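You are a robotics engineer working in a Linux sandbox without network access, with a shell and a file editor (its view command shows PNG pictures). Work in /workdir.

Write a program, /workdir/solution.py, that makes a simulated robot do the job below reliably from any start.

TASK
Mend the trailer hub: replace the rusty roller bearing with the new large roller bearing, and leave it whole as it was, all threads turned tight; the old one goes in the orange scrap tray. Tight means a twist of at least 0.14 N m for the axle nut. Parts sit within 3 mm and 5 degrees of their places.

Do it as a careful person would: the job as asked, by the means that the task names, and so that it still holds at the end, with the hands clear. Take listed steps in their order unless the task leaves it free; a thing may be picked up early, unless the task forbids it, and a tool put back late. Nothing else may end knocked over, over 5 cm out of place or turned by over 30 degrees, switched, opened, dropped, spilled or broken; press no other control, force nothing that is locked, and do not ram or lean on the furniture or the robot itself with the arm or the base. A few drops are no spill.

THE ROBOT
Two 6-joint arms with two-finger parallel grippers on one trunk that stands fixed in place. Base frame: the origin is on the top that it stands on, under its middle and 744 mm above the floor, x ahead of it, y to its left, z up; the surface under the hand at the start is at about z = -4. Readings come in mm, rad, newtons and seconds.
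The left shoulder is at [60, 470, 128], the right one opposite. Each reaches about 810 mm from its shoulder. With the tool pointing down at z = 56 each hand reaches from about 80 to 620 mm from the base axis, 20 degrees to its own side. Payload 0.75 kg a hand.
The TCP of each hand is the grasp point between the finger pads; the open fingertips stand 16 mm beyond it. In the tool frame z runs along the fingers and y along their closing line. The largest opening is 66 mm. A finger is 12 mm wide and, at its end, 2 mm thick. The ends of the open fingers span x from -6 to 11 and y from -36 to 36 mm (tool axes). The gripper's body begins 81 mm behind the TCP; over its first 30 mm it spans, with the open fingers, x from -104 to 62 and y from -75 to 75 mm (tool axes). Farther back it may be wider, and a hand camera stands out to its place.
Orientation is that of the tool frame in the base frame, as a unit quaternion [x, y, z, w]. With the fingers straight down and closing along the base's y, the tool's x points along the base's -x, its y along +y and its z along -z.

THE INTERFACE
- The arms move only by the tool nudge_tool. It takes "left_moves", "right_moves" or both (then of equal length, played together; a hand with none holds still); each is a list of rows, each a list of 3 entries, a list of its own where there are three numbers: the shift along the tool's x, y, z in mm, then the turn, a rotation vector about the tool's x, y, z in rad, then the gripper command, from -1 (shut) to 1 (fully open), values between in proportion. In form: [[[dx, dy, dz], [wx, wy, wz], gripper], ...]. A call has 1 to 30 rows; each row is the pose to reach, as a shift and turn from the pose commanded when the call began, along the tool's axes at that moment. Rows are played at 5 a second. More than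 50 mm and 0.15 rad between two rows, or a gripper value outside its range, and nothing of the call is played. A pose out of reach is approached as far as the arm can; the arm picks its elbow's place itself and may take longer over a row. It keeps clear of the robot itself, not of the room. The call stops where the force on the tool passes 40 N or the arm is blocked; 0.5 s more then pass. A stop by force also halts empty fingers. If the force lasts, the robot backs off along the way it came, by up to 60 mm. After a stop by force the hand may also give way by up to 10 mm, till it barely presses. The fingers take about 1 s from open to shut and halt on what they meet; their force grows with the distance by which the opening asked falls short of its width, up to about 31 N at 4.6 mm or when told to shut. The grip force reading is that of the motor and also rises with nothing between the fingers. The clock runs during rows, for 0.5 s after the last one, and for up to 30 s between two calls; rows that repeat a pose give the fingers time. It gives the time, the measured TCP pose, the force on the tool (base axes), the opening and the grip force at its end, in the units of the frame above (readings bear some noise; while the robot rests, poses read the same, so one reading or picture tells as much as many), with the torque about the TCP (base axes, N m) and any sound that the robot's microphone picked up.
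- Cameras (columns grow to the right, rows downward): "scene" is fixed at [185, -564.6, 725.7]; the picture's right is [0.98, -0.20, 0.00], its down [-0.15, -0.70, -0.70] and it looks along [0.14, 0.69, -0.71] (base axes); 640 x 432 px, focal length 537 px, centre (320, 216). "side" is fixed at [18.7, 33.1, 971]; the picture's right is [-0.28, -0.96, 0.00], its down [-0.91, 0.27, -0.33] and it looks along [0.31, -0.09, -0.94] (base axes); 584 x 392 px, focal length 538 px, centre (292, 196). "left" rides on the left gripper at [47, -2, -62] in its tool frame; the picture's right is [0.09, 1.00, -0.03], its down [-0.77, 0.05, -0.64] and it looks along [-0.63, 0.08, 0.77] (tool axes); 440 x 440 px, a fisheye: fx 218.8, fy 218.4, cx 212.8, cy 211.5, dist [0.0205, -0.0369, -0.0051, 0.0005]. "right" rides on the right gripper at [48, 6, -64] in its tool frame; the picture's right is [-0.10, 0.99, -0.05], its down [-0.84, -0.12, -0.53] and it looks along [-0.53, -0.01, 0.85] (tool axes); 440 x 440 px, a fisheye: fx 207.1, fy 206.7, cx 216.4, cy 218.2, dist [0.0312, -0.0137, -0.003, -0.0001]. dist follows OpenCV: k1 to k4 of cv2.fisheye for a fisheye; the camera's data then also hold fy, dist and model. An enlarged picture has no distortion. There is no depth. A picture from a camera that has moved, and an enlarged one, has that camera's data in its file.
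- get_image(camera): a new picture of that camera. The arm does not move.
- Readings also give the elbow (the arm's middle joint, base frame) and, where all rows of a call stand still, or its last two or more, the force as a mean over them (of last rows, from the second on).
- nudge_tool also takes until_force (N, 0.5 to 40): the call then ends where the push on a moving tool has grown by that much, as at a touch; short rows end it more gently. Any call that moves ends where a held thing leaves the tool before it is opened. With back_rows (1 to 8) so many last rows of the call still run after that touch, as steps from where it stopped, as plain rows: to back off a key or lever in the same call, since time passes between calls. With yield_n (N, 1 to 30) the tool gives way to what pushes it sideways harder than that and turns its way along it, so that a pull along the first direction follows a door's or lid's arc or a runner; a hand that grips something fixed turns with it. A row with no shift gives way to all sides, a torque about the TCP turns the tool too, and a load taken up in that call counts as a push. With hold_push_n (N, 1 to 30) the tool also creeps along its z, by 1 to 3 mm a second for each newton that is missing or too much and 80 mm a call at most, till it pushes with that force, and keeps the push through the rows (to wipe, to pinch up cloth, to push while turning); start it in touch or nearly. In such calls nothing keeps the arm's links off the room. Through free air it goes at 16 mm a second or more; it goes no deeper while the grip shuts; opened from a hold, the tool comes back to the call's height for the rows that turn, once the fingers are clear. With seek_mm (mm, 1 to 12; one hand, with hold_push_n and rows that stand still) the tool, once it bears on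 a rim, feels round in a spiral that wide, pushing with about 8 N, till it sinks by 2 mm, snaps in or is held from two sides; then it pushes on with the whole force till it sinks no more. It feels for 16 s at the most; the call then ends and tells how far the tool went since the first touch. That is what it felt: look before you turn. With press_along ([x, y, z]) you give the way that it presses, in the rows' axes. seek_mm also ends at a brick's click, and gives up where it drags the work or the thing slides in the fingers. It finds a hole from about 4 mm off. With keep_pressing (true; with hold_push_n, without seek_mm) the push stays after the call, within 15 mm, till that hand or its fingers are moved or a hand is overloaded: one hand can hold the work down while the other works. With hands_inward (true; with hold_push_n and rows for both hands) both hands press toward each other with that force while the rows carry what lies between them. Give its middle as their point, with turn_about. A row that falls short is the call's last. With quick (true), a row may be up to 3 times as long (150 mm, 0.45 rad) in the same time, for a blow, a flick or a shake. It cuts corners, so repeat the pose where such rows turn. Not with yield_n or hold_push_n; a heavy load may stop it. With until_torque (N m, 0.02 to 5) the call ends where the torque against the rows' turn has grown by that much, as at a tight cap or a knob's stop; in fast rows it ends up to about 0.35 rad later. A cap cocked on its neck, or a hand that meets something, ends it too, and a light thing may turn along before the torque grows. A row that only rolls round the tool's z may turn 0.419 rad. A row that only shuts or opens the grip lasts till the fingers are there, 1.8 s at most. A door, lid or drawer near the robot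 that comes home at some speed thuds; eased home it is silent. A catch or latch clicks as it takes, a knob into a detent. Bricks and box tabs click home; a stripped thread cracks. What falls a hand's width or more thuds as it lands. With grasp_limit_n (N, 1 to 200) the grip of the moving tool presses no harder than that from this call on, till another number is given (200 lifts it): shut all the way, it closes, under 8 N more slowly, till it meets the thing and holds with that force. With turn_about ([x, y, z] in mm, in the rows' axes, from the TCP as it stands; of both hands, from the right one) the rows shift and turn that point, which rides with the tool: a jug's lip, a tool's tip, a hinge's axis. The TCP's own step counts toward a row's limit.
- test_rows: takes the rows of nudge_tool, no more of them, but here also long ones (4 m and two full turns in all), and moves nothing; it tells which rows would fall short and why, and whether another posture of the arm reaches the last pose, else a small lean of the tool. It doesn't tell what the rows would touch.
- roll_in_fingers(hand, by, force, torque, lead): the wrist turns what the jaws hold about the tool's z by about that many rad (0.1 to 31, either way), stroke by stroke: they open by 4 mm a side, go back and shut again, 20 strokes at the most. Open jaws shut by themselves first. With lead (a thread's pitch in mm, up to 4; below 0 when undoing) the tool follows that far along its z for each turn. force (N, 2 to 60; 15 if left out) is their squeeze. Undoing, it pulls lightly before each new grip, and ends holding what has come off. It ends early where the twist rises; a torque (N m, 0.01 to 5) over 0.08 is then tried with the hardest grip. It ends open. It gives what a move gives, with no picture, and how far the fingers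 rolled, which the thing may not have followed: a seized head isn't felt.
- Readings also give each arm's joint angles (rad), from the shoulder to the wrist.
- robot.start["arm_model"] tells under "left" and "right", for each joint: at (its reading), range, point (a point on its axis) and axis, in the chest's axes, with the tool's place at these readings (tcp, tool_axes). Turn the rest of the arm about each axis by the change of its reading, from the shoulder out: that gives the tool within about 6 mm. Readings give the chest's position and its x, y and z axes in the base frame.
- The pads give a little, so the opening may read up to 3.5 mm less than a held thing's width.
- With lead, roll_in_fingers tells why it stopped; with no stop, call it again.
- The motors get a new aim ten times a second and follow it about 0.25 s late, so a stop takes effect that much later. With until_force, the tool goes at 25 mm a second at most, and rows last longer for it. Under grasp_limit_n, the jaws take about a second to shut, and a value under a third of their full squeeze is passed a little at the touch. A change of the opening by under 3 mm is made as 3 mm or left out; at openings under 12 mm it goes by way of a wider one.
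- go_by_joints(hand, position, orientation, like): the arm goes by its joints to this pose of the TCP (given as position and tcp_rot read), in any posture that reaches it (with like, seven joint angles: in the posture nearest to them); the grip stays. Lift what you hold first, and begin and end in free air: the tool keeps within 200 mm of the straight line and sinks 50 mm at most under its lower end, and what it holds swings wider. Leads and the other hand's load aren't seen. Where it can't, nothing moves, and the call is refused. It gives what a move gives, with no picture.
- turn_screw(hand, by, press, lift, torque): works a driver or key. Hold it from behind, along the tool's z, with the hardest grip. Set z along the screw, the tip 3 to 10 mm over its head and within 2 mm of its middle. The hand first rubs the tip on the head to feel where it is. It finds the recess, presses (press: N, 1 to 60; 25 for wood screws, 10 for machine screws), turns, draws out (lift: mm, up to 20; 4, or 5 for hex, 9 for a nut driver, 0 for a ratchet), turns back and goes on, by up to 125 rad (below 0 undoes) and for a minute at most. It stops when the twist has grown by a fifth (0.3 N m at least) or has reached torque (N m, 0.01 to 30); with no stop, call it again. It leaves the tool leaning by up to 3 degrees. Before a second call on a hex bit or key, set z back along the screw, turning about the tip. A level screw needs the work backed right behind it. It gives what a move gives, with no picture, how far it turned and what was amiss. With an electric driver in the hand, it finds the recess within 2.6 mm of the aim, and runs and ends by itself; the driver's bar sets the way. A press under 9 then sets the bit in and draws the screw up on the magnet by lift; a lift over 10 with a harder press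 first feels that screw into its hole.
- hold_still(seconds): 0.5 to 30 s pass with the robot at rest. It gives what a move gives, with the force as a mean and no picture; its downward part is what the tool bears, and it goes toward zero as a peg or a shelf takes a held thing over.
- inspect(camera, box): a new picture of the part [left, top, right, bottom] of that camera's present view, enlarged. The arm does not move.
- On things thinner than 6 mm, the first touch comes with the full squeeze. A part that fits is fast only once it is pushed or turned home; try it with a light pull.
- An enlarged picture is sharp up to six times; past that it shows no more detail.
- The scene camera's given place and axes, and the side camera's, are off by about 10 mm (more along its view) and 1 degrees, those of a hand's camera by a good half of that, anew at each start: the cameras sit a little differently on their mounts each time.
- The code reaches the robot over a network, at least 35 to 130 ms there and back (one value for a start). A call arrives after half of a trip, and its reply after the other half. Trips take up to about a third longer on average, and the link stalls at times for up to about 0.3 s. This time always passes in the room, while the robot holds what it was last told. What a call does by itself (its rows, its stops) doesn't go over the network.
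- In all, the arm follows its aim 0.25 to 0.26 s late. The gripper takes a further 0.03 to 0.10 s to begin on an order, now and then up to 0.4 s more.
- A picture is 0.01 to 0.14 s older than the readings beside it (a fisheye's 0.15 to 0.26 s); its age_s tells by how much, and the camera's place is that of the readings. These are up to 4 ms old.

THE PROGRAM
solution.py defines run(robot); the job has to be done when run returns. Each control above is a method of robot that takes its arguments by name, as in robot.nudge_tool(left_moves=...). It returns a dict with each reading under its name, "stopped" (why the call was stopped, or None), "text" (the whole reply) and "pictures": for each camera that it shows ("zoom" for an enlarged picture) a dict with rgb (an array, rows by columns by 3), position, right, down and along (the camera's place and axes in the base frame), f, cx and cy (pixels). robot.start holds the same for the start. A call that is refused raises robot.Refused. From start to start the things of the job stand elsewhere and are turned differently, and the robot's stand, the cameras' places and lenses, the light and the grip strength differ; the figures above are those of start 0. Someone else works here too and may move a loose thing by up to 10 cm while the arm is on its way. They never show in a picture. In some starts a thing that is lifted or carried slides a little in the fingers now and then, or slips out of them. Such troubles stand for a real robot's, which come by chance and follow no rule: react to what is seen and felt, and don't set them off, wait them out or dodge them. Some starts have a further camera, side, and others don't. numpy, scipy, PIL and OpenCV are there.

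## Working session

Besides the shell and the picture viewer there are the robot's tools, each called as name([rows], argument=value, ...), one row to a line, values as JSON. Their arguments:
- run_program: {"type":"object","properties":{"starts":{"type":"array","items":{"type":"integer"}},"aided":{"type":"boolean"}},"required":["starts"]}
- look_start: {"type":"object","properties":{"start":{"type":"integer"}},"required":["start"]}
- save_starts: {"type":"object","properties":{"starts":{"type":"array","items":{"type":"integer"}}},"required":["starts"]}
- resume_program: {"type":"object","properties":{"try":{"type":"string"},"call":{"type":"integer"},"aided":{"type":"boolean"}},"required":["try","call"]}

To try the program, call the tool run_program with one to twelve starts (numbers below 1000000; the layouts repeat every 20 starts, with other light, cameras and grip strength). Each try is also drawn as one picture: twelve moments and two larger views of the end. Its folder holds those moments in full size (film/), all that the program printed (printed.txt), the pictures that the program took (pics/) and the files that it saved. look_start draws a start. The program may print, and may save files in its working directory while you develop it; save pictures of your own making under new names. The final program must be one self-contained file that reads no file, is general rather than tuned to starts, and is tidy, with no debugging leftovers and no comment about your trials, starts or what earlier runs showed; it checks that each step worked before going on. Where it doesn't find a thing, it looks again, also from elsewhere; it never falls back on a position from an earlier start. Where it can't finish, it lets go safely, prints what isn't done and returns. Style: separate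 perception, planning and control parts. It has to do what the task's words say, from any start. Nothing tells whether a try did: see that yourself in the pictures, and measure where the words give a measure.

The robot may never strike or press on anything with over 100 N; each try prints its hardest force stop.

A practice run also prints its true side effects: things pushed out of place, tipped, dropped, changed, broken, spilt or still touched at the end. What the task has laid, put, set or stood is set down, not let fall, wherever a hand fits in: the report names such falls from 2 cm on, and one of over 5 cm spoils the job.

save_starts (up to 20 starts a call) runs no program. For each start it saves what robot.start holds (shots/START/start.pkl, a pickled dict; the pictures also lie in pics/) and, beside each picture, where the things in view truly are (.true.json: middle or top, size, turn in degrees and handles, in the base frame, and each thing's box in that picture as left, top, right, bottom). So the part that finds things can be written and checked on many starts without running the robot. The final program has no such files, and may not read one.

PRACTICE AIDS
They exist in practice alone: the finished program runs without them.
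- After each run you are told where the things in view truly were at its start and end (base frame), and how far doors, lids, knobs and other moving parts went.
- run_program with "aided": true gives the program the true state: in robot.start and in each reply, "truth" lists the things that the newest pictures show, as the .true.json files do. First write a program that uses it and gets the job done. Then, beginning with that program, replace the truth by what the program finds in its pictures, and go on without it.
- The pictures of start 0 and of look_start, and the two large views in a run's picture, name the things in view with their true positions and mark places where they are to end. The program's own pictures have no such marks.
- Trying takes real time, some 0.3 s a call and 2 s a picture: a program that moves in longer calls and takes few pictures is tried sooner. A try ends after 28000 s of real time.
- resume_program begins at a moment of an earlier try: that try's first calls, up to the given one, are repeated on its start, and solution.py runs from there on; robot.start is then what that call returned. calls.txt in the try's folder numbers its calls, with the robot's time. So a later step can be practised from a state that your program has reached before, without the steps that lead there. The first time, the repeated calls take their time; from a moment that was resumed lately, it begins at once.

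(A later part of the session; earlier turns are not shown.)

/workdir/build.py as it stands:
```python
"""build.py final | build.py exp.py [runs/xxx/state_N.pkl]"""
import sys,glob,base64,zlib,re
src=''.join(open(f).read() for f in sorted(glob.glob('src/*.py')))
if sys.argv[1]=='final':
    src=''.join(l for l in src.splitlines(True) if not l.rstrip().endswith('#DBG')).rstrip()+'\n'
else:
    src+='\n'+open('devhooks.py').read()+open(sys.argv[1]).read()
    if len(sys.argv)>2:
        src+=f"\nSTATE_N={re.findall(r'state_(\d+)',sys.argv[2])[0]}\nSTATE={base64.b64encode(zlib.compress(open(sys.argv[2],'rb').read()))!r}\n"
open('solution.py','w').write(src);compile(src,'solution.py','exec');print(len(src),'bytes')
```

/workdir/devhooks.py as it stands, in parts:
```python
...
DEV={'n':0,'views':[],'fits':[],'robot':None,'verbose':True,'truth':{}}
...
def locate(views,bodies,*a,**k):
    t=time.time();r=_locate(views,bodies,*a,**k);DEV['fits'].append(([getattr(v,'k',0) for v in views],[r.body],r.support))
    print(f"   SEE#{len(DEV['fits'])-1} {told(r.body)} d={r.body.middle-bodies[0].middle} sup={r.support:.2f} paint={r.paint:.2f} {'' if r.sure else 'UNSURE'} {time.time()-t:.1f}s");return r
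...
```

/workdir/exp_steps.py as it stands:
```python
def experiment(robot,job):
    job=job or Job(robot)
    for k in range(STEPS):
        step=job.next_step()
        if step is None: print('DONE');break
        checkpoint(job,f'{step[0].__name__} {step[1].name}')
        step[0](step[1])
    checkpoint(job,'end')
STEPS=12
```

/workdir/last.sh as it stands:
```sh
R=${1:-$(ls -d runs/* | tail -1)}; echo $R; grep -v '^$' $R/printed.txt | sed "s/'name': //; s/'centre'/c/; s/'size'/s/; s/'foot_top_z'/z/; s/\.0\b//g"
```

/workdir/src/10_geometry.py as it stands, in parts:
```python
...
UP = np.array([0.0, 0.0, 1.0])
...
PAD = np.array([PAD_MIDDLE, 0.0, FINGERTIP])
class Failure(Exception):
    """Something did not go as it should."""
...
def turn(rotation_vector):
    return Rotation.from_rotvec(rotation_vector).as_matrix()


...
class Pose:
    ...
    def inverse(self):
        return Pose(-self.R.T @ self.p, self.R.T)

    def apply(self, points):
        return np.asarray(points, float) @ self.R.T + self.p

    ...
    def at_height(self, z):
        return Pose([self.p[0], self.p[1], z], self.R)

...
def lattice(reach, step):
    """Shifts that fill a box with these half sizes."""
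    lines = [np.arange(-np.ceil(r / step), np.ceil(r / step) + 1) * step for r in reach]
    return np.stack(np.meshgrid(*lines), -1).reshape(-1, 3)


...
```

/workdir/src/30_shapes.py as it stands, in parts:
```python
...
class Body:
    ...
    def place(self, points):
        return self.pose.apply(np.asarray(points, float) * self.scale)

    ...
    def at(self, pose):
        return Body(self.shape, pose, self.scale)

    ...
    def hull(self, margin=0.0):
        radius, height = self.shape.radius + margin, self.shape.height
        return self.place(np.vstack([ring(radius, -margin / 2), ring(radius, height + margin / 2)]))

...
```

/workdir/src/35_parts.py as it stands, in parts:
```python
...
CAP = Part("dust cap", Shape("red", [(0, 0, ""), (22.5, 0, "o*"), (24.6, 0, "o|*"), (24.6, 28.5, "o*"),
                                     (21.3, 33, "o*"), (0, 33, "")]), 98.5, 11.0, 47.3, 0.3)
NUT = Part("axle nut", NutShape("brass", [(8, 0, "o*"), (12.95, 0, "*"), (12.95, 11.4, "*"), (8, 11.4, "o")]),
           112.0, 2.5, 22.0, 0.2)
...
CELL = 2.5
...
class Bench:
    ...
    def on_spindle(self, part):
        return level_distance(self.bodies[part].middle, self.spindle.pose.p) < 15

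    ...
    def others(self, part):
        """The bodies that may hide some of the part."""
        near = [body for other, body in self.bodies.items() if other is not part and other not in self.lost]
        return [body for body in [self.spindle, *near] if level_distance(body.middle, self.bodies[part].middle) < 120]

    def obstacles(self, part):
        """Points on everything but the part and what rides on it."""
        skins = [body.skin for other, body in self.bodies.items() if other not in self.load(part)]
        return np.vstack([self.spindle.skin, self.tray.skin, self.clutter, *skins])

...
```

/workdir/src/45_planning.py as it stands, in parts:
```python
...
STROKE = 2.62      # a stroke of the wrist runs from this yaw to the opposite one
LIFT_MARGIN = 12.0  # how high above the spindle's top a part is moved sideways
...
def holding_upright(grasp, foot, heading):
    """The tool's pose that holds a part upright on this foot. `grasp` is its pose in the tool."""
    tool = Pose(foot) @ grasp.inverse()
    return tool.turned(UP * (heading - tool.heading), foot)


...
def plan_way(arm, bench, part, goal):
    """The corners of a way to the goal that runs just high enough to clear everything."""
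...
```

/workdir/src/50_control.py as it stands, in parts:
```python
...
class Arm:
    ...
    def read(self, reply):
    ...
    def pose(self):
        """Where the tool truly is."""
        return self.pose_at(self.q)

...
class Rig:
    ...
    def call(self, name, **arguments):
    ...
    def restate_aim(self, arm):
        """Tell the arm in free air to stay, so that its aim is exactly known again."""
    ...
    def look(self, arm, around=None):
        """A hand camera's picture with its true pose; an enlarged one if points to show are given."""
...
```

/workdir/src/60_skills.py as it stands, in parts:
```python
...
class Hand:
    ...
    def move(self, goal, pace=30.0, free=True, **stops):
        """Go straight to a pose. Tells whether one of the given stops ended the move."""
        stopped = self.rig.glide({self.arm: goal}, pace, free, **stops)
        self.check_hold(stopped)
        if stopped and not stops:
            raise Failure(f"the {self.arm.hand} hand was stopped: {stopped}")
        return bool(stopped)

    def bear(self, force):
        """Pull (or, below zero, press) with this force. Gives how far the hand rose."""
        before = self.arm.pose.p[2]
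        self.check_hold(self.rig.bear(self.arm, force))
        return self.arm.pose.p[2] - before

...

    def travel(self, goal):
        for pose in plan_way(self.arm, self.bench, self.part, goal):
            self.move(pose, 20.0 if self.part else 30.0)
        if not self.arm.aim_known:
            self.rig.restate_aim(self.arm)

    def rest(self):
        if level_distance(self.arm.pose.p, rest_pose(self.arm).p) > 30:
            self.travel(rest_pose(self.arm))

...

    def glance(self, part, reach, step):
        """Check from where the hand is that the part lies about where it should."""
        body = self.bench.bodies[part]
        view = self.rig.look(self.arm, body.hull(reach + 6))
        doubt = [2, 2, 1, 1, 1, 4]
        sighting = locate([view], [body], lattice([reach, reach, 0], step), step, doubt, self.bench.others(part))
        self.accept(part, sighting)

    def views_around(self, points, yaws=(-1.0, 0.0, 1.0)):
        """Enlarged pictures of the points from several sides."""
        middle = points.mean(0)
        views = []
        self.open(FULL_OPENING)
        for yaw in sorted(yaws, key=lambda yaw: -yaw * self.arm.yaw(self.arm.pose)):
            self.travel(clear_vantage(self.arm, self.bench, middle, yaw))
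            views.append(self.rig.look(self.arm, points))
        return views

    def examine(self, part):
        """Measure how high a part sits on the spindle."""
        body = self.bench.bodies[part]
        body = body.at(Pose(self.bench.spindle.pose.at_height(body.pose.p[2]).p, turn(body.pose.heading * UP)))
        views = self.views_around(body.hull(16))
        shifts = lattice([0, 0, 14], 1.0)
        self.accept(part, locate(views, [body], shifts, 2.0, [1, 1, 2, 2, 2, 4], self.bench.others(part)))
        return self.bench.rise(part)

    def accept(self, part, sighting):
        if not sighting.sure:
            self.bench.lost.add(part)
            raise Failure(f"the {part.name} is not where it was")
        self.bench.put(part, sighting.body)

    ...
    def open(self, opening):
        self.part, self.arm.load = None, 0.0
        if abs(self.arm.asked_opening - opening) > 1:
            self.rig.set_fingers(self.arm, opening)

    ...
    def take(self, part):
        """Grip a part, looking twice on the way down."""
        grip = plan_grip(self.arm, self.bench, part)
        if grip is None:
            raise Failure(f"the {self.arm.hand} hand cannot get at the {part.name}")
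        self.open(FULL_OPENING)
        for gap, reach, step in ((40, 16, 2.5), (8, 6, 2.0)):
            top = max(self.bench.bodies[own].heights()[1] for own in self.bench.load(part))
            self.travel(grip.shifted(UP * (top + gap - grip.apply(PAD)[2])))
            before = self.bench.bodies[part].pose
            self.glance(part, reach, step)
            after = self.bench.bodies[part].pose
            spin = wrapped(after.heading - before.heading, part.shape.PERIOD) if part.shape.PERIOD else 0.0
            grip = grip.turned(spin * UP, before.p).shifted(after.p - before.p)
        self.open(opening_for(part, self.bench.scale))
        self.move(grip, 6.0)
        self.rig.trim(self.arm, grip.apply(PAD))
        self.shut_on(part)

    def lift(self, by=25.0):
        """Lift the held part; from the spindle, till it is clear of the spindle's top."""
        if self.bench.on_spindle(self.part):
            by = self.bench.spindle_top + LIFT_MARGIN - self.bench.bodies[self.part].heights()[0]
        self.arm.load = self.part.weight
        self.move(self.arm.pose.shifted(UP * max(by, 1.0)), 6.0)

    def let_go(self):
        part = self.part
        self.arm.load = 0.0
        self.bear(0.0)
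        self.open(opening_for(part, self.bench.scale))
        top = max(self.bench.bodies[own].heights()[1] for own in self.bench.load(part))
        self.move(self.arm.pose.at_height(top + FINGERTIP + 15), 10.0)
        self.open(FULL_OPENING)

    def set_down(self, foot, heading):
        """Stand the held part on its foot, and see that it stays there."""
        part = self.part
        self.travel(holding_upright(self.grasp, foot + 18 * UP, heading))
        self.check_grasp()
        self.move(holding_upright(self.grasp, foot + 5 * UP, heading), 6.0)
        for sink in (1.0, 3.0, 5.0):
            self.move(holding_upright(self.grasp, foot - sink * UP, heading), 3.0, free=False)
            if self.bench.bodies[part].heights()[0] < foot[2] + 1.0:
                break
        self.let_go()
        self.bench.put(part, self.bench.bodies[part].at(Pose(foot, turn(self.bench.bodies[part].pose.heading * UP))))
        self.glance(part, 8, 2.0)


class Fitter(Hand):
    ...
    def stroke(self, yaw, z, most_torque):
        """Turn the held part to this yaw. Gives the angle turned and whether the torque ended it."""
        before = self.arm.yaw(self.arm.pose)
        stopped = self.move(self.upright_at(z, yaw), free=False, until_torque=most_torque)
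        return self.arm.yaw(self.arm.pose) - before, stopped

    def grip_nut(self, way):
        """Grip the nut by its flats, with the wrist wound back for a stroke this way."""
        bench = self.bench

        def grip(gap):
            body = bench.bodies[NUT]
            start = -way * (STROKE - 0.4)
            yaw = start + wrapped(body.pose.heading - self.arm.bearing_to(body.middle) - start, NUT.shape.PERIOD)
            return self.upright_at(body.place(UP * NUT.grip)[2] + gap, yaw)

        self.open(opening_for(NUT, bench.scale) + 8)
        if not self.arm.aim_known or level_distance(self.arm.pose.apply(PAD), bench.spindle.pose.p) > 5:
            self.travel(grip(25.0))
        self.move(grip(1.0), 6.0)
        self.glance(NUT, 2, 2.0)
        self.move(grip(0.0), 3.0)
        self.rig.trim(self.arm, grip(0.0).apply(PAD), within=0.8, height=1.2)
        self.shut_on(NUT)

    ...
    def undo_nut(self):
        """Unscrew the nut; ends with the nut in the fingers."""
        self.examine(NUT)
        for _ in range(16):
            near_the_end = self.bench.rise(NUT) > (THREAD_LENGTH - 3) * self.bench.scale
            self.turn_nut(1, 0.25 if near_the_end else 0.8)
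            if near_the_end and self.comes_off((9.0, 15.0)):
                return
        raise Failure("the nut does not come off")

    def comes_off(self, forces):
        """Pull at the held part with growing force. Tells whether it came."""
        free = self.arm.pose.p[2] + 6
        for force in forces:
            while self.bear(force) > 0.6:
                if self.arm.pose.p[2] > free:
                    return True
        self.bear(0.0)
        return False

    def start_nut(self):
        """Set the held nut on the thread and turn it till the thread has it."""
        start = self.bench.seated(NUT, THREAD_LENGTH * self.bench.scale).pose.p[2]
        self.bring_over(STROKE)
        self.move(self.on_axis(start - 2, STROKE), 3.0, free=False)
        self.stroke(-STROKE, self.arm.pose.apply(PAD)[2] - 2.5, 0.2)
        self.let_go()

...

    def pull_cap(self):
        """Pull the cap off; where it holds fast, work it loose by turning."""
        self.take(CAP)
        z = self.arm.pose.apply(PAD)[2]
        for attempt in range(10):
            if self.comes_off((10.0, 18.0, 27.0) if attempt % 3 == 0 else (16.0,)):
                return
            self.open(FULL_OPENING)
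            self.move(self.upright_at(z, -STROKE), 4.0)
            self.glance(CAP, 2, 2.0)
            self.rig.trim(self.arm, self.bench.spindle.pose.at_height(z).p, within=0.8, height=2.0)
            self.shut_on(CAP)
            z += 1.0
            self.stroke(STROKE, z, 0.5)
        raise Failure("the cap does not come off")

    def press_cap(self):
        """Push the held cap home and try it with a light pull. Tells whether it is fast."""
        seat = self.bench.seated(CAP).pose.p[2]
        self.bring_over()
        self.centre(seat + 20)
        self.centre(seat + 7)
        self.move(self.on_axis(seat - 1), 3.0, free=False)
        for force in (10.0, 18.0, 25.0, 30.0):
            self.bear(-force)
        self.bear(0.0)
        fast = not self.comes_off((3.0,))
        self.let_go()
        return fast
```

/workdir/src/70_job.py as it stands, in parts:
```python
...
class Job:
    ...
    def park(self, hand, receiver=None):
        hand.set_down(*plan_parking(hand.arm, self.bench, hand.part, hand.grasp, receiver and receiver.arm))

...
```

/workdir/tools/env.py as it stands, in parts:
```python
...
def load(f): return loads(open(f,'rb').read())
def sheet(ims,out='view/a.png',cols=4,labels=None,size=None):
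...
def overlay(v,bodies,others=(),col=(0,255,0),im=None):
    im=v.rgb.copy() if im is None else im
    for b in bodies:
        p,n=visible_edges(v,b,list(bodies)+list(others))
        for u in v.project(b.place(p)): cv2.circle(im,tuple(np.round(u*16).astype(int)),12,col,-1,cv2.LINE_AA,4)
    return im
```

resume_program(try="039_start8", call=81, aided=true)

```text
start 8: the program ran to its end; ended at 198 s after 61 calls; force stops 0; side effects: hb cap is still touched; picture: runs/043_start8/film.png
truly, at the start (base frame, mm): large roller bearing middle [224.0, -212.0, 7.0], turned 179.0 degrees; trailer hub middle [293.0, -76.0, 68.0], turned -89.0 degrees; dust cap middle [293.0, -76.0, 113.0], turned -89.0 degrees; scrap top [295.0, 209.0, 3.0], turned -79.0 degrees; orange scrap tray middle [295.0, 209.0, 13.0], turned -79.0 degrees; trailer hub leaflet middle [520.0, 11.0, 128.0], turned -88.0 degrees; green blade fuse middle [318.0, -515.0, 23.0], turned -86.0 degrees; orange blade fuse middle [275.0, -518.0, 23.0], turned -86.0 degrees; orange blade fuse middle [360.0, -512.0, 23.0], turned -86.0 degrees; blue blade fuse middle [403.0, -509.0, 23.0], turned -86.0 degrees; fuse stand middle [341.0, -544.0, 8.0], turned -86.0 degrees; yellow blade fuse middle [322.0, -576.0, 23.0], turned -86.0 degrees; green blade fuse middle [279.0, -579.0, 23.0], turned -86.0 degrees; red blade fuse middle [365.0, -572.0, 23.0], turned -86.0 degrees
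truly, at the end (base frame, mm): large roller bearing middle [224.0, -212.0, 7.0], turned 179.0 degrees; trailer hub middle [293.0, -76.0, 68.0], turned -89.0 degrees; dust cap middle [293.0, -76.0, 113.0], turned 77.0 degrees; scrap top [295.0, 209.0, 3.0], turned -79.0 degrees; trailer hub leaflet middle [520.0, 11.0, 128.0], turned -88.0 degrees; orange scrap tray middle [295.0, 209.0, 13.0], turned -79.0 degrees; green blade fuse middle [318.0, -515.0, 23.0], turned -86.0 degrees
```

```bash
cd /workdir && bash last.sh | cut -c1-200 | head -60
```

```text
runs/043_start8
   SEE#0 dust cap c=[294.1 -76.5] z=96.9 h=0 t=0.6 d=[ 0.   0.5 -0.3] sup=0.85 paint=0.78  0.2s
   SEE#1 dust cap c=[294.1 -76.6] z=96.7 h=0 t=0.7 d=[ 0.  -0.1 -0.1] sup=0.85 paint=0.76  0.2s
  [93] 131 r nu2 tip=[294.5 -77.1 108. ] ax=[0.2 0.1] y=0.00 F=[ -2  -5 -14] Tz=0.02 w=47.6 {'heard': 'pop'}
  [94] 132 r nu2 tip=[294.6 -77.1 108.3] ax=[0.1 0.1] y=-0.00 F=[-3 -2 -9] Tz=0.03 w=47.6 
  [95] 133 r nu2 tip=[294.6 -77.1 108.3] ax=[0.1 0.1] y=-0.00 F=[-1  0 -8] Tz=-0.07 w=47.6 
  [96] 135 r nu2 tip=[294.1 -76.7 108.4] ax=[0.1 0.2] y=-0.00 F=[0 1 0] Tz=-0.04 w=65.6 {'heard': 'snap'}
  [102] 148 r nu30 tip=[294.5 -77.1 107.8] ax=[-0.1 -0.4] y=0.28 F=[ 0 -4  7] Tz=-0.29 w=46.2 {'stopped': 'the torque grew by the amount asked'}
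   TRUTH large [224,-212] z[-1,15] y179 t0 | hub [293,-76] z[41,94] y-89 t0 | cap [293,-76] z[96,130] y152 t0 | tray [295,209] z[-1,28] y-79 t0
  [106] 152 r nu2 tip=[294.7 -77.2 107.8] ax=[-0.2 -0.3] y=0.30 F=[ -2  -2 -18] Tz=-0.14 w=46.2 
  [107] 153 r nu2 tip=[294.6 -77.3 108. ] ax=[-0.2 -0.4] y=0.32 F=[ -4  -6 -30] Tz=0 w=46.2 {'heard': 'pop'}
  [108] 154 r nu2 tip=[294.5 -77.2 108. ] ax=[-0.2 -0.4] y=0.34 F=[ 0  4 -8] Tz=-0.04 w=46.2 
  [109] 155 r nu2 tip=[294.7 -77.5 108.3] ax=[-0.2 -0.4] y=0.34 F=[ 1  2 -1] Tz=-0.02 w=66 {'heard': 'snap'}
  [114] 164 r nu30 tip=[294.6 -77.2 110.4] ax=[1.1 0.8] y=2.38 F=[0 2 1] Tz=-0.34 w=46.2 {'stopped': 'the torque grew by the amount asked'}
   TRUTH cap [293,-76] z[96,130] y153 t0
  [118] 168 r nu2 tip=[294.7 -77.2 110.4] ax=[1.1 0.8] y=2.40 F=[-2 -2 -9] Tz=-0.17 w=46.2 
  [119] 169 r nu2 tip=[294.6 -77.2 110.4] ax=[1.  0.8] y=2.42 F=[ -4  -6 -16] Tz=0 w=46.2 {'heard': 'pop'}
  [120] 170 r nu2 tip=[294.6 -77.2 110.6] ax=[1.  0.8] y=2.44 F=[ 0 -1 -5] Tz=-0.03 w=46.2 
  [121] 172 r nu2 tip=[294.5 -77.3 110.5] ax=[1.  0.8] y=2.44 F=[ 0  0 -2] Tz=0 w=66 {'heard': 'snap'}
  [128] 181 r nu30 tip=[293.5 -75.2 108.6] ax=[0.9 0.1] y=0.96 F=[1 1 7] Tz=-0.55 w=46.6 {'stopped': 'the torque grew by the amount asked'}
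   TRUTH cap [293,-76] z[96,130] y74 t0
  [132] 185 r nu2 tip=[293.3 -75.3 108.6] ax=[0.9 0. ] y=1.03 F=[-2 -2 -5] Tz=-0.06 w=46.6 {'heard': 'pop'}
  [133] 186 r nu2 tip=[293.2 -75.4 108.7] ax=[ 0.8 -0. ] y=1.06 F=[ -3  -5 -10] Tz=-0.09 w=46.6 
  [134] 187 r nu2 tip=[293.1 -75.4 108.6] ax=[ 0.8 -0. ] y=1.09 F=[ 1  4 -1] Tz=-0.03 w=46.6 
  [135] 188 r nu2 tip=[293.3 -75.5 108.6] ax=[ 0.7 -0. ] y=1.10 F=[1 4 0] Tz=0 w=66 {'heard': 'snap'}
  [139] 195 r nu30 tip=[293.6 -77.9 109.5] ax=[0.7 0.6] y=2.59 F=[0 2 1] Tz=-0.43 w=46.6 {'stopped': 'the torque grew by the amount asked'}
   TRUTH cap [293,-76] z[96,130] y77 t0
..........
```

```bash
cd /workdir && cat > exp.py <<'EOF'
def experiment(robot,job):
    h=job.fitter;DEV['verbose']=0;rig=h.rig;A=h.arm
    h.take(CAP);z=h.arm.pose.apply(PAD)[2];DEV['verbose']=1
    b0=h.bench.bodies[CAP]
    def see():
        v=rig.look(A,b0.hull(12));locate([v],[b0],lattice([0,0,8],1.),2.,[.3,.3,2,1,1,1])
    see();h.bear(16)
    for k in range(5):
        rig.call('hold_still',seconds=15);print(A.pose.apply(PAD),A.force);see()
        if A.pose.apply(PAD)[2]>z+6: break
        h.bear(16)
    else:
      for k in range(3):
        for y in (-1.5,0.):
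            A.load=16;h.stroke(y,A.pose.apply(PAD)[2],0.7);see()
        if A.pose.apply(PAD)[2]>z+8: break
    A.load=0
    if h.comes_off((16,)): h.lift();job.park(h);h.examine(NUT)
EOF
python3 build.py exp.py runs/039_start8/state_81.pkl
```

```text
1110735 bytes
```

resume_program(try="039_start8", call=81, aided=true)

```text
start 8: the program ran to its end; ended at 221 s after 52 calls; force stops 0; side effects: none; picture: runs/044_start8/film.png
truly, at the start (base frame, mm): large roller bearing middle [224.0, -212.0, 7.0], turned 179.0 degrees; trailer hub middle [293.0, -76.0, 68.0], turned -89.0 degrees; dust cap middle [293.0, -76.0, 113.0], turned -89.0 degrees; scrap top [295.0, 209.0, 3.0], turned -79.0 degrees; orange scrap tray middle [295.0, 209.0, 13.0], turned -79.0 degrees; trailer hub leaflet middle [520.0, 11.0, 128.0], turned -88.0 degrees; green blade fuse middle [318.0, -515.0, 23.0], turned -86.0 degrees; orange blade fuse middle [275.0, -518.0, 23.0], turned -86.0 degrees; orange blade fuse middle [360.0, -512.0, 23.0], turned -86.0 degrees; blue blade fuse middle [403.0, -509.0, 23.0], turned -86.0 degrees; fuse stand middle [341.0, -544.0, 8.0], turned -86.0 degrees; yellow blade fuse middle [322.0, -576.0, 23.0], turned -86.0 degrees; green blade fuse middle [279.0, -579.0, 23.0], turned -86.0 degrees; red blade fuse middle [365.0, -572.0, 23.0], turned -86.0 degrees
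truly, at the end (base frame, mm): large roller bearing middle [224.0, -212.0, 7.0], turned 179.0 degrees; trailer hub middle [293.0, -76.0, 68.0], turned -89.0 degrees; small roller bearing middle [293.0, -76.0, 96.0], turned -89.0 degrees; axle washer middle [292.0, -75.0, 107.0], turned -90.0 degrees; axle nut middle [293.0, -76.0, 119.0], turned 124.0 degrees; dust cap middle [208.0, -324.0, 15.0], turned -103.0 degrees; scrap top [295.0, 209.0, 3.0], turned -79.0 degrees; trailer hub leaflet middle [520.0, 11.0, 128.0], turned -88.0 degrees; orange scrap tray middle [295.0, 209.0, 13.0], turned -79.0 degrees; green blade fuse middle [318.0, -515.0, 23.0], turned -86.0 degrees; orange blade fuse middle [360.0, -512.0, 23.0], turned -86.0 degrees; orange blade fuse middle [275.0, -518.0, 23.0], turned -86.0 degrees; blue blade fuse middle [403.0, -509.0, 23.0], turned -86.0 degrees
```

```bash
cd /workdir && bash last.sh | cut -c1-200 | head -70
```

```text
runs/044_start8
   SEE#0 dust cap c=[294.1 -76.5] z=96.9 h=0 t=0.6 d=[ 0.   0.5 -0.3] sup=0.85 paint=0.78  0.2s
   SEE#1 dust cap c=[293.9 -76.6] z=96.6 h=0 t=0.7 d=[-0.2 -0.1 -0.2] sup=0.83 paint=0.76  0.2s
   TRUTH large [224,-212] z[-1,15] y179 t0 | hub [293,-76] z[41,94] y-89 t0 | small [293,-76] z[88,105] y-89 t0 | cap [293,-76] z[96,130] y-89 t0 | tray [295,209] z[-1,28] y-79 t0
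   SEE#2 dust cap c=[294.  -76.7] z=96.7 h=0 t=0.5 d=[ 0.1 -0.1  0. ] sup=0.77 paint=0.73  0.1s
  [95] 133 r nu2 tip=[294.4 -77.5 108. ] ax=[ 0.3 -0.1] y=0.00 F=[-4 -5 -8] Tz=-0.02 w=47.9 {'heard': 'snap'}
[294.7 -76.9 109.1] [-0.7 -0.3 -4.4]
   TRUTH cap [293,-76] z[97,130] y-89 t0
   SEE#3 dust cap c=[293.9 -76.6] z=97.8 h=0 t=0.4 d=[ 0.  -0.   1.1] sup=0.76 paint=0.73  0.1s
  [99] 150 r nu2 tip=[294.7 -76.9 109.3] ax=[0.4 0.1] y=0.00 F=[ -1  -1 -12] Tz=0 w=47.6 
[294.8 -77.2 109.9] [ -3.4  -5.9 -15.8]
   TRUTH cap [293,-76] z[98,131] y-89 t0
   SEE#4 dust cap c=[294.3 -76.7] z=98.2 h=0 t=0.4 d=[ 0.4 -0.1  1.5] sup=0.74 paint=0.73  0.1s
  [103] 168 r nu2 tip=[294.8 -77.2 110. ] ax=[0.4 0. ] y=0.00 F=[ -4  -5 -14] Tz=0.05 w=47.6 
[295.4 -76.5 111.7] [-1.9 -4.1 -3.3]
   TRUTH cap [294,-74] z[101,136] y-88 t2
   SEE#5 dust cap c=[294.6 -75.9] z=102.8 h=0 t=0.7 d=[0.7 0.7 6.3] sup=0.59 paint=0.68  0.1s
  [107] 186 r nu2 tip=[296.7 -74.  116.8] ax=[0.8 0.8] y=0.00 F=[-1  0 -2] Tz=0 w=47.9 
  [108] 187 r nu2 tip=[296.9 -74.1 118. ] ax=[0.8 0.8] y=0.00 F=[-4 -7 -6] Tz=-0.01 w=47.9 
  [109] 188 r nu2 tip=[296.8 -74.  119.3] ax=[0.8 0.7] y=0.00 F=[-4 -7 -6] Tz=0 w=47.9 
  [110] 189 r nu2 tip=[296.4 -74.3 120.1] ax=[0.7 0.6] y=0.00 F=[-4 -6 -6] Tz=-0.05 w=47.9 
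  [111] 191 r nu7 tip=[296.4 -74.5 149.4] ax=[0.8 0.7] y=0.00 F=[-1  0 -3] Tz=-0.03 w=47.9 
  [112] 195 r nu16 tip=[ 207.7 -324.7  125.1] ax=[0.9 0.6] y=0.00 F=[2 4 0] Tz=0 w=47.9 
  [113] 197 r nu7 tip=[ 208.2 -326.1   29.4] ax=[0.7 0.5] y=0.00 F=[-1  2  2] Tz=0.05 w=47.9 
   TRUTH cap [207,-325] z[15,50] y-103 t2
   SEE#6 dust cap c=[ 207.6 -325.4] z=16.8 h=-15 t=1.1 d=[-0.9  0.4 -1.3] sup=0.86 paint=0.70  0.1s
     grasp change [0.7 0.9 1.3] [-0.5 -1.   0. ]
  [116] 200 r nu5 tip=[ 209.4 -324.9   17.4] ax=[ 0.8 -0.2] y=0.00 F=[1 0 2] Tz=-0.01 w=47.9 
  [117] 202 r nu5 tip=[ 208.7 -324.5   11.4] ax=[ 0.5 -0.6] y=-0.00 F=[-1 -2  8] Tz=-0.03 w=47.9 
  [118] 203 r nu2 tip=[ 208.8 -324.6   11.4] ax=[ 0.6 -0.7] y=-0.00 F=[ 0 -1 -1] Tz=-0.01 w=47.9 
  [119] 204 r nu2 tip=[ 208.9 -324.7   11.4] ax=[ 0.7 -0.8] y=-0.00 F=[ 0 -1 -1] Tz=0.02 w=64.9 
  [120] 206 r nu6 tip=[ 209.6 -325.    46.2] ax=[ 0.5 -1.1] y=-0.00 F=[ 0  0 -4] Tz=0.03 w=64.9 
  [121] 207 r nu2 tip=[ 209.6 -325.    46.3] ax=[ 0.5 -1.1] y=-0.00 F=[ 1  0 -4] Tz=0.01 w=64.9 
   TRUTH cap [208,-324] z[-1,32] y-103 t0
   SEE#7 dust cap c=[ 208.4 -324.2] z=-0.5 h=-15 t=0.5 d=[0.9 0.8 0.4] sup=0.90 paint=0.70  0.1s
  [124] 209 r nu1 tip=[ 209.6 -325.1   52. ] ax=[ 0.5 -1.1] y=-0.00 F=[ 0  0 -3] Tz=-0.02 w=64.9 
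  [125] 212 r nu11 tip=[264.5 -78.4 140.6] ax=[ 0.2 -0.1] y=-1.04 F=[-2 -6 -2] Tz=0.06 w=64.9 
   TRUTH washer [292,-75] z[105,110] y-90 t0 | nut [293,-76] z[113,124] y124 t0
  [128] 216 r nu10 tip=[ 278.3 -102.3  141.5] ax=[-0.1 -0.1] y=-0.00 F=[2 7 2] Tz=0.02 w=64.9 
  [131] 220 r nu10 tip=[ 308.1 -104.4  140. ] ax=[-0.2 -0.4] y=1.05 F=[-2 -6 -2] Tz=0.01 w=64.9 
   SEE#8 axle nut c=[294.2 -77. ] z=113.6 h=63 t=0.7 d=[ 0.1 -0.   3.4] sup=0.91 paint=0.95  1.1s
..........
```

```bash
cd /workdir && cat > ed.py <<'EOF'
def sub(p,*pairs):
    p='/workdir/src/'+p;s=open(p).read()
    for a,b in zip(pairs[::2],pairs[1::2]):
        if isinstance(a,tuple):
            i=s.index(a[0]);j=s.index(a[1],i+1) if a[1] else len(s);s=s[:i]+b+s[j:]
        else:
            assert s.count(a)==1,(s.count(a),a);s=s.replace(a,b)
    open(p,'w').write(s)
EOF
python3 - <<'EOF'
from ed import sub
sub('60_skills.py',
('    def travel(','    def rest('),'''    def travel(self, goal):
        for pose in plan_way(self.arm, self.bench, self.part, goal):
            self.move(pose, 20.0 if self.part else 30.0)
            if not self.arm.aim_known:
                self.rig.restate_aim(self.arm)
                self.move(pose)

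''',
('    def glance(','    def views_around('),'''    def glance(self, part, reach):
        """Check from where the hand is that the part lies about where it should."""
        self.confirm(part, [self.rig.look(self.arm, self.bench.bodies[part].hull(reach + 6))], reach)

    def confirm(self, part, views, reach):
        """Find a standing part in the views: along the spindle if it is on that, else around its place."""
        bench = self.bench
        body = bench.bodies[part]
        if bench.on_spindle(part):
            foot = bench.spindle.pose.at_height(body.pose.p[2]).p
            shifts, doubt = lattice([1, 1, max(reach, 8)], 2.0), [0.7, 0.7, 2, 1.5, 1.5, 4]
        else:
            foot, shifts, doubt = body.pose.p, lattice([reach, reach, 0], 2.0), [2, 2, 1, 1, 1, 4]
        body = body.at(Pose(foot, turn(body.pose.heading * UP)))
        self.accept(part, locate(views, [body], shifts, 2.0, doubt, bench.others(part)))

''',
('    def examine(','    def accept('),'''    def examine(self, part):
        """Measure from several sides how high over its seat a part sits on the spindle."""
        self.confirm(part, self.views_around(self.bench.bodies[part].hull(18)), 14)
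        return self.bench.rise(part)

''',
'for gap, reach, step in ((40, 16, 2.5), (8, 6, 2.0)):','for gap, reach in ((40, 16), (10, 6)):',
'self.glance(part, reach, step)','self.glance(part, reach)',
'self.glance(part, 8, 2.0)','self.glance(part, 8)',
'self.glance(NUT, 2, 2.0)','self.glance(NUT, 4)',
('    def lift(','    def let_go('),'''    def lift(self):
        """Lift the held part; from the spindle, till it is clear of the spindle's top."""
        foot = self.bench.bodies[self.part].pose.p + 25 * UP
        if self.bench.on_spindle(self.part):
            foot = self.bench.spindle.pose.at_height(self.bench.spindle_top + LIFT_MARGIN).p
        self.arm.load = self.part.weight
        self.move(holding_upright(self.grasp, foot, self.arm.pose.heading), 6.0)

''',
('    def comes_off(','    def start_nut('),'''    def comes_off(self, force):
        """Pull at the held part for as long as it follows. Tells whether it came."""
        free = self.arm.pose.p[2] + 4
        while self.bear(force) > 0.6:
            if self.arm.pose.p[2] > free:
                return True
        return False

''',
'''            if near_the_end and self.comes_off((9.0, 15.0)):
                return
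''','''            if near_the_end:
                if self.comes_off(15.0):
                    return
                self.bear(0.0)
''',
('    def pull_cap(','    def press_cap('),'''    def draw_steadily(self):
        """Pull till the held cap is heard to let go, then keep drawing it. Tells whether the hand rose."""
        self.rig.sounds.clear()
        for force in (10.0, 16.0, 22.0, 28.0):
            if not self.rig.sounds and self.comes_off(force):
                return True
        for _ in range(15):
            if self.comes_off(17.0):
                return True
            self.rig.call("hold_still", seconds=10.0)
        return False

    def pull_cap(self):
        """Pull the cap off; where it holds fast, work it loose by turning. Ends holding it."""
        for attempt in range(6):
            self.take(CAP)
            if attempt:
                self.stroke(STROKE, self.arm.pose.apply(PAD)[2] + 2, 0.5)
            rise = self.bench.rise(CAP)
            if self.draw_steadily():
                self.glance(CAP, 12)
                self.grasp = self.arm.pose.inverse() @ self.bench.bodies[CAP].pose
                if self.bench.rise(CAP) > rise + 3 and self.comes_off(17.0):
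                    return
            self.let_go()
        raise Failure("the cap does not come off")

''',
'fast = not self.comes_off((3.0,))','fast = not self.comes_off(3.0)',
)
EOF
cp exp_steps.py exp.py; python3 build.py exp.py runs/039_start8/state_81.pkl
```

```text
1111065 bytes
```

resume_program(try="039_start8", call=81, aided=true)

```text
start 8: the program ran to its end; ended at 474 s after 166 calls; force stops 0; side effects: none; picture: runs/045_start8/film.png
truly, at the start (base frame, mm): large roller bearing middle [224.0, -212.0, 7.0], turned 179.0 degrees; trailer hub middle [293.0, -76.0, 68.0], turned -89.0 degrees; dust cap middle [293.0, -76.0, 113.0], turned -89.0 degrees; scrap top [295.0, 209.0, 3.0], turned -79.0 degrees; orange scrap tray middle [295.0, 209.0, 13.0], turned -79.0 degrees; trailer hub leaflet middle [520.0, 11.0, 128.0], turned -88.0 degrees; green blade fuse middle [318.0, -515.0, 23.0], turned -86.0 degrees; orange blade fuse middle [275.0, -518.0, 23.0], turned -86.0 degrees; orange blade fuse middle [360.0, -512.0, 23.0], turned -86.0 degrees; blue blade fuse middle [403.0, -509.0, 23.0], turned -86.0 degrees; fuse stand middle [341.0, -544.0, 8.0], turned -86.0 degrees; yellow blade fuse middle [322.0, -576.0, 23.0], turned -86.0 degrees; green blade fuse middle [279.0, -579.0, 23.0], turned -86.0 degrees; red blade fuse middle [365.0, -572.0, 23.0], turned -86.0 degrees
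truly, at the end (base frame, mm): large roller bearing middle [224.0, -212.0, 7.0], turned 179.0 degrees; trailer hub middle [243.0, -454.0, 30.0], turned -91.0 degrees; small roller bearing middle [242.0, -447.0, 57.0], turned -91.0 degrees; axle washer middle [204.0, -379.0, 1.0], turned 141.0 degrees; axle nut middle [303.0, -278.0, 4.0], turned -142.0 degrees; dust cap middle [208.0, -324.0, 15.0], turned -101.0 degrees; rusty roller bearing middle [292.0, -76.0, 45.0], turned -89.0 degrees; scrap top [295.0, 209.0, 3.0], turned -79.0 degrees; orange blade fuse middle [275.0, -519.0, 23.0], turned -86.0 degrees; green blade fuse middle [318.0, -515.0, 23.0], turned -86.0 degrees; orange blade fuse middle [361.0, -512.0, 23.0], turned -86.0 degrees; green blade fuse middle [280.0, -579.0, 23.0], turned -86.0 degrees; fuse stand middle [341.0, -544.0, 8.0], turned -86.0 degrees; yellow blade fuse middle [322.0, -576.0, 23.0], turned -86.0 degrees; blue blade fuse middle [403.0, -509.0, 23.0], turned -86.0 degrees; red blade fuse middle [365.0, -572.0, 23.0], turned -86.0 degrees
```

```bash
cd /workdir && cat > br.sh <<'EOF'
bash last.sh $1 | grep -v '^  \[.*w=[0-9.]* $' | grep -v '^     trim [0-9] ' | cut -c1-190
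EOF
bash br.sh | grep -v TRUTH | head -120
```

```text
runs/045_start8
CHECKPOINT 81 take_off dust cap
   SEE#0 dust cap c=[294.1 -76.6] z=97.2 h=0 t=0.8 d=[-0.   0.4  0.1] sup=0.87 paint=0.77  0.2s
   SEE#1 dust cap c=[293.9 -76.6] z=96.5 h=0 t=0.7 d=[-0.2  0.4 -0.7] sup=0.83 paint=0.76  0.2s
  [94] 132 r nu2 tip=[294.4 -77.2 107.7] ax=[-0.  -0.2] y=-0.00 F=[-1 -2  0] Tz=0.01 w=47.6 {'heard': 'pop'}
  [95] 133 r nu2 tip=[294.5 -77.2 107.8] ax=[-0.  -0.2] y=-0.00 F=[-1 -4 -7] Tz=-0.05 w=47.9 {'heard': 'snap'}
   SEE#2 dust cap c=[296.1 -73.4] z=109.5 h=-0 t=0.7 d=[ 2.   3.6 -3. ] sup=0.75 paint=0.72  0.2s
   SEE#3 dust cap c=[ 208.7 -325.2] z=17.8 h=-15 t=0.4 d=[ 0.2 -0.  -0.7] sup=0.87 paint=0.70  0.1s
     grasp change [ 0.4 -0.2  0.4] [ 0.1  0.5 -0. ]
   SEE#4 dust cap c=[ 208.1 -324.1] z=-0.4 h=-14 t=0.4 d=[0.6 0.9 0.5] sup=0.92 paint=0.70  0.1s
CHECKPOINT 126 take_off axle nut
   SEE#5 axle nut c=[294.2 -76.8] z=113.7 h=20 t=0.3 d=[0.1 0.1 3.4] sup=0.89 paint=0.93  1.0s
   SEE#6 axle nut c=[293.7 -76.2] z=115.4 h=21 t=0.7 d=[-0.4  0.8  1.8] sup=0.91 paint=0.78  0.4s
   SEE#7 axle nut c=[294.5 -75.9] z=116.6 h=-91 t=0.7 d=[ 0.4  1.1 -0.1] sup=0.91 paint=0.85  0.4s
   SEE#8 axle nut c=[294.8 -76.6] z=117.4 h=-150 t=0.4 d=[ 0.7  0.4 -0.9] sup=0.89 paint=0.95  0.4s
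   SEE#9 axle nut c=[294.8 -76.2] z=119.3 h=148 t=0.5 d=[0.7 0.8 0.2] sup=0.89 paint=0.90  0.4s
   SEE#10 axle nut c=[294.7 -76.1] z=121.2 h=88 t=0.3 d=[0.6 0.9 0.3] sup=0.91 paint=0.85  0.4s
   SEE#11 axle nut c=[294.7 -76.1] z=123 h=28 t=0.4 d=[0.7 0.8 0.2] sup=0.90 paint=0.87  0.4s
   SEE#12 axle nut c=[294.8 -76. ] z=124.6 h=-30 t=0.2 d=[ 0.7  0.9 -0. ] sup=0.91 paint=0.81  0.4s
   SEE#13 axle nut c=[ 303.5 -278.2] z=15.8 h=96 t=0.2 d=[-0.4  1.3 -2.7] sup=0.89 paint=0.97  0.2s
     grasp change [-0.7  1.4  2.7] [-0.  -0.2  1.6]
   SEE#14 axle nut c=[ 303.8 -279.6] z=-0.4 h=98 t=0.1 d=[1.3 0.4 0.4] sup=0.89 paint=0.96  0.3s
CHECKPOINT 224 take_off hub
   SEE#15 hub c=[293.6 -76.9] z=41 h=46 t=0.4 d=[-0.4  0.  -0.2] sup=0.71 paint=1.00  0.4s
   SEE#16 hub c=[293.7 -76.9] z=41 h=46 t=0.4 d=[-0.4  0.  -0. ] sup=0.69 paint=1.00  0.3s
   SEE#17 hub c=[ 241.2 -453.5] z=9.9 h=35 t=5.4 d=[-0.6  1.  -5.9] sup=0.48 paint=1.00  0.2s
     grasp change [2.5 0.6 5.8] [ 0.8  5.6 11.2]
   SEE#18 hub c=[ 244.7 -456.2] z=-1.2 h=49 t=0.3 d=[ 4.7 -1.2 -0.4] sup=0.32 paint=1.00 UNSURE 0.2s
Traceback (most recent call last):
  File "solution.py", line 1920, in run
    try: experiment(robot,resumed(robot))
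         ~~~~~~~~~~^^^^^^^^^^^^^^^^^^^^^^
  File "solution.py", line 1930, in experiment
    step[0](step[1])
    ~~~~~~~^^^^^^^^^
  File "solution.py", line 1807, in take_off
    self.park(hand)
    ~~~~~~~~~^^^^^^
  File "solution.py", line 1784, in park
    hand.set_down(*plan_parking(hand.arm, self.bench, hand.part, hand.grasp, receiver and receiver.arm))
    ~~~~~~~~~~~~~^^^^^^^^^^^^^^^^^^^^^^^^^^^^^^^^^^^^^^^^^^^^^^^^^^^^^^^^^^^^^^^^^^^^^^^^^^^^^^^^^^^^^^^
  File "solution.py", line 1523, in set_down
    self.glance(part, 8)
    ~~~~~~~~~~~^^^^^^^^^
  File "solution.py", line 1411, in glance
    self.confirm(part, [self.rig.look(self.arm, self.bench.bodies[part].hull(reach + 6))], reach)
    ~~~~~~~~~~~~^^^^^^^^^^^^^^^^^^^^^^^^^^^^^^^^^^^^^^^^^^^^^^^^^^^^^^^^^^^^^^^^^^^^^^^^^^^^^^^^^
  File "solution.py", line 1423, in confirm
    self.accept(part, locate(views, [body], shifts, 2, doubt, bench.others(part)))
    ~~~~~~~~~~~^^^^^^^^^^^^^^^^^^^^^^^^^^^^^^^^^^^^^^^^^^^^^^^^^^^^^^^^^^^^^^^^^^^^^
  File "solution.py", line 1443, in accept
    raise Failure(f"the {part.name} is not where it was")
<run_path>.Failure: the hub is not where it was
..........
```

```bash
cd /workdir && bash last.sh | sed -n '/CHECKPOINT 224/,/Traceback/p' | cut -c1-220
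cat > tools/map.py <<'EOF'
exec(open('tools/env.py').read())
ims=[]
for f in sys.argv[1:]:
    job=load(f);b=job.bench
    im=np.where(b.busy[...,None],[90,90,90],[230,230,230]).astype(np.uint8)
    im=cv2.resize(im,None,fx=2,fy=2,interpolation=0)
    px=lambda p:(int((p[1]+480)/CELL*2),int((p[0]-60)/CELL*2))
    for p in b.obstacles(None): cv2.circle(im,px(p),1,(255,0,0),-1)
    for p in b.clutter: cv2.circle(im,px(p),1,(0,0,255),-1)
    ims.append(im[::-1,::-1])
sheet(ims,cols=2)
EOF
python3 tools/map.py runs/045_start8/state_224.pkl runs/039_start0/state_81.pkl
```

```text
CHECKPOINT 224 take_off hub
  [225] 439 r nu10 tip=[294.4 -77.7 150.4] ax=[-0.  -0.1] y=0.30 F=[-3 -6 -2] Tz=-0.03 w=66 
   SEE#15 hub c=[293.6 -76.9] z=41 h=46 t=0.4 d=[-0.4  0.  -0.2] sup=0.71 paint=1.00  0.4s
  [228] 442 r nu3 tip=[293.4 -77.5 125.3] ax=[ 0.  -0.1] y=0.30 F=[0 0 1] Tz=0.02 w=66 
  [229] 443 r nu1 tip=[293.7 -77.4 120.3] ax=[ 0.1 -0.1] y=0.30 F=[0 1 2] Tz=0.02 w=66 
   SEE#16 hub c=[293.7 -76.9] z=41 h=46 t=0.4 d=[-0.4  0.  -0. ] sup=0.69 paint=1.00  0.3s
  [232] 447 r nu11 tip=[293.5 -77.   68.7] ax=[ 0.1 -0.1] y=0.30 F=[0 1 2] Tz=0.03 w=66 
  [233] 449 r nu2 tip=[293.6 -77.2  68.5] ax=[ 0.2 -0.1] y=0.30 F=[1 1 7] Tz=0 w=50.3 
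  [234] 454 r nu19 tip=[294.6 -76.9 161.3] ax=[-0.3 -0.9] y=0.30 F=[ 1  0 -8] Tz=-0.01 w=50.3 
  [235] 454 r nu1 tip=[294.6 -77.  167.4] ax=[-0.4 -1. ] y=0.30 F=[ 0  0 -8] Tz=-0.01 w=50.3 
  [236] 459 r nu22 tip=[ 241.3 -455.4  167.6] ax=[ 0.3 -0.4] y=1.23 F=[ 3  1 -4] Tz=0 w=50.3 
  [237] 462 r nu9 tip=[ 241.7 -454.8   45.4] ax=[ 0.3 -0.3] y=1.23 F=[ 0  0 -2] Tz=0.03 w=50.3 
   TRUTH hub [241,-453] z[17,71] y-89 t0 | small [242,-453] z[64,81] y-89 t0 | washer [242,-453] z[81,86] y-89 t0 | rusty [292,-76] z[36,53] y-89 t0
   SEE#17 hub c=[ 241.2 -453.5] z=9.9 h=35 t=5.4 d=[-0.6  1.  -5.9] sup=0.48 paint=1.00  0.2s
     grasp change [2.5 0.6 5.8] [ 0.8  5.6 11.2]
  [240] 465 r nu4 tip=[ 242.1 -455.5   39.2] ax=[1.3 4.9] y=1.25 F=[0 2 0] Tz=0.06 w=50.3 
  [241] 466 r nu5 tip=[ 244.  -454.1   34.4] ax=[2.  5.3] y=1.24 F=[-1  4  8] Tz=0.15 w=50 
  [242] 468 r nu5 tip=[ 244.1 -453.7   33. ] ax=[2.3 5.4] y=1.24 F=[0 4 7] Tz=0.16 w=50 
  [243] 469 r nu2 tip=[ 244.1 -453.7   33. ] ax=[2.3 5.4] y=1.24 F=[2 0 0] Tz=-0.01 w=50 
  [244] 471 r nu2 tip=[ 243.9 -453.8   32.9] ax=[2.2 5.2] y=1.24 F=[ 0 -1  0] Tz=-0.02 w=66 
  [245] 473 r nu8 tip=[ 244.3 -454.8   84.3] ax=[2.5 5. ] y=1.24 F=[ 0  0 -3] Tz=-0.05 w=66 
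   TRUTH hub [243,-454] z[-9,69] y-91 t12 | small [242,-447] z[45,70] y-91 t12 | washer [204,-379] z[-1,3] y141 t180
   SEE#18 hub c=[ 244.7 -456.2] z=-1.2 h=49 t=0.3 d=[ 4.7 -1.2 -0.4] sup=0.32 paint=1.00 UNSURE 0.2s
Traceback (most recent call last):
```

View /workdir/view/a.png

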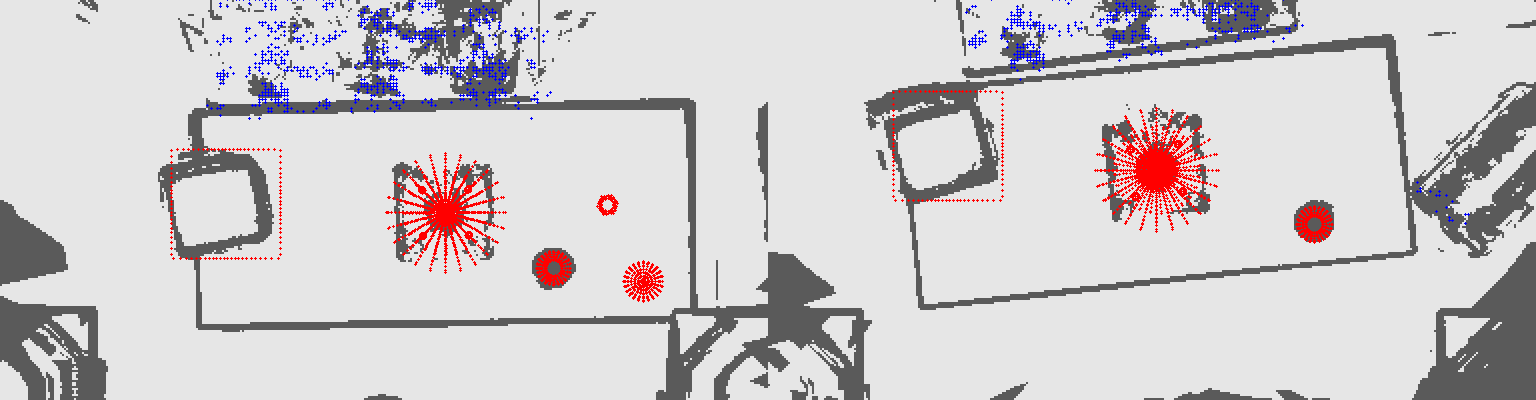

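```bash
cd /workdir && python3 - <<'EOF'
exec(open('tools/env.py').read())
R='runs/045_start8';V=load(R+'/views.pkl');F=load(R+'/fits.pkl')
ims=[overlay(V[F[k][0][0]],F[k][1]) for k in (15,16,17,18)]
fs=sorted(glob.glob(R+'/film/*'));print(fs[-4:])
ims+=[cv2.imread(f)[...,::-1] for f in fs[-2:]]
sheet(ims,cols=3,size=500)
EOF
```

```text
['runs/045_start8/film/08_345s.png', 'runs/045_start8/film/09_385s.png', 'runs/045_start8/film/10_428s.png', 'runs/045_start8/film/11_474s.png']
```

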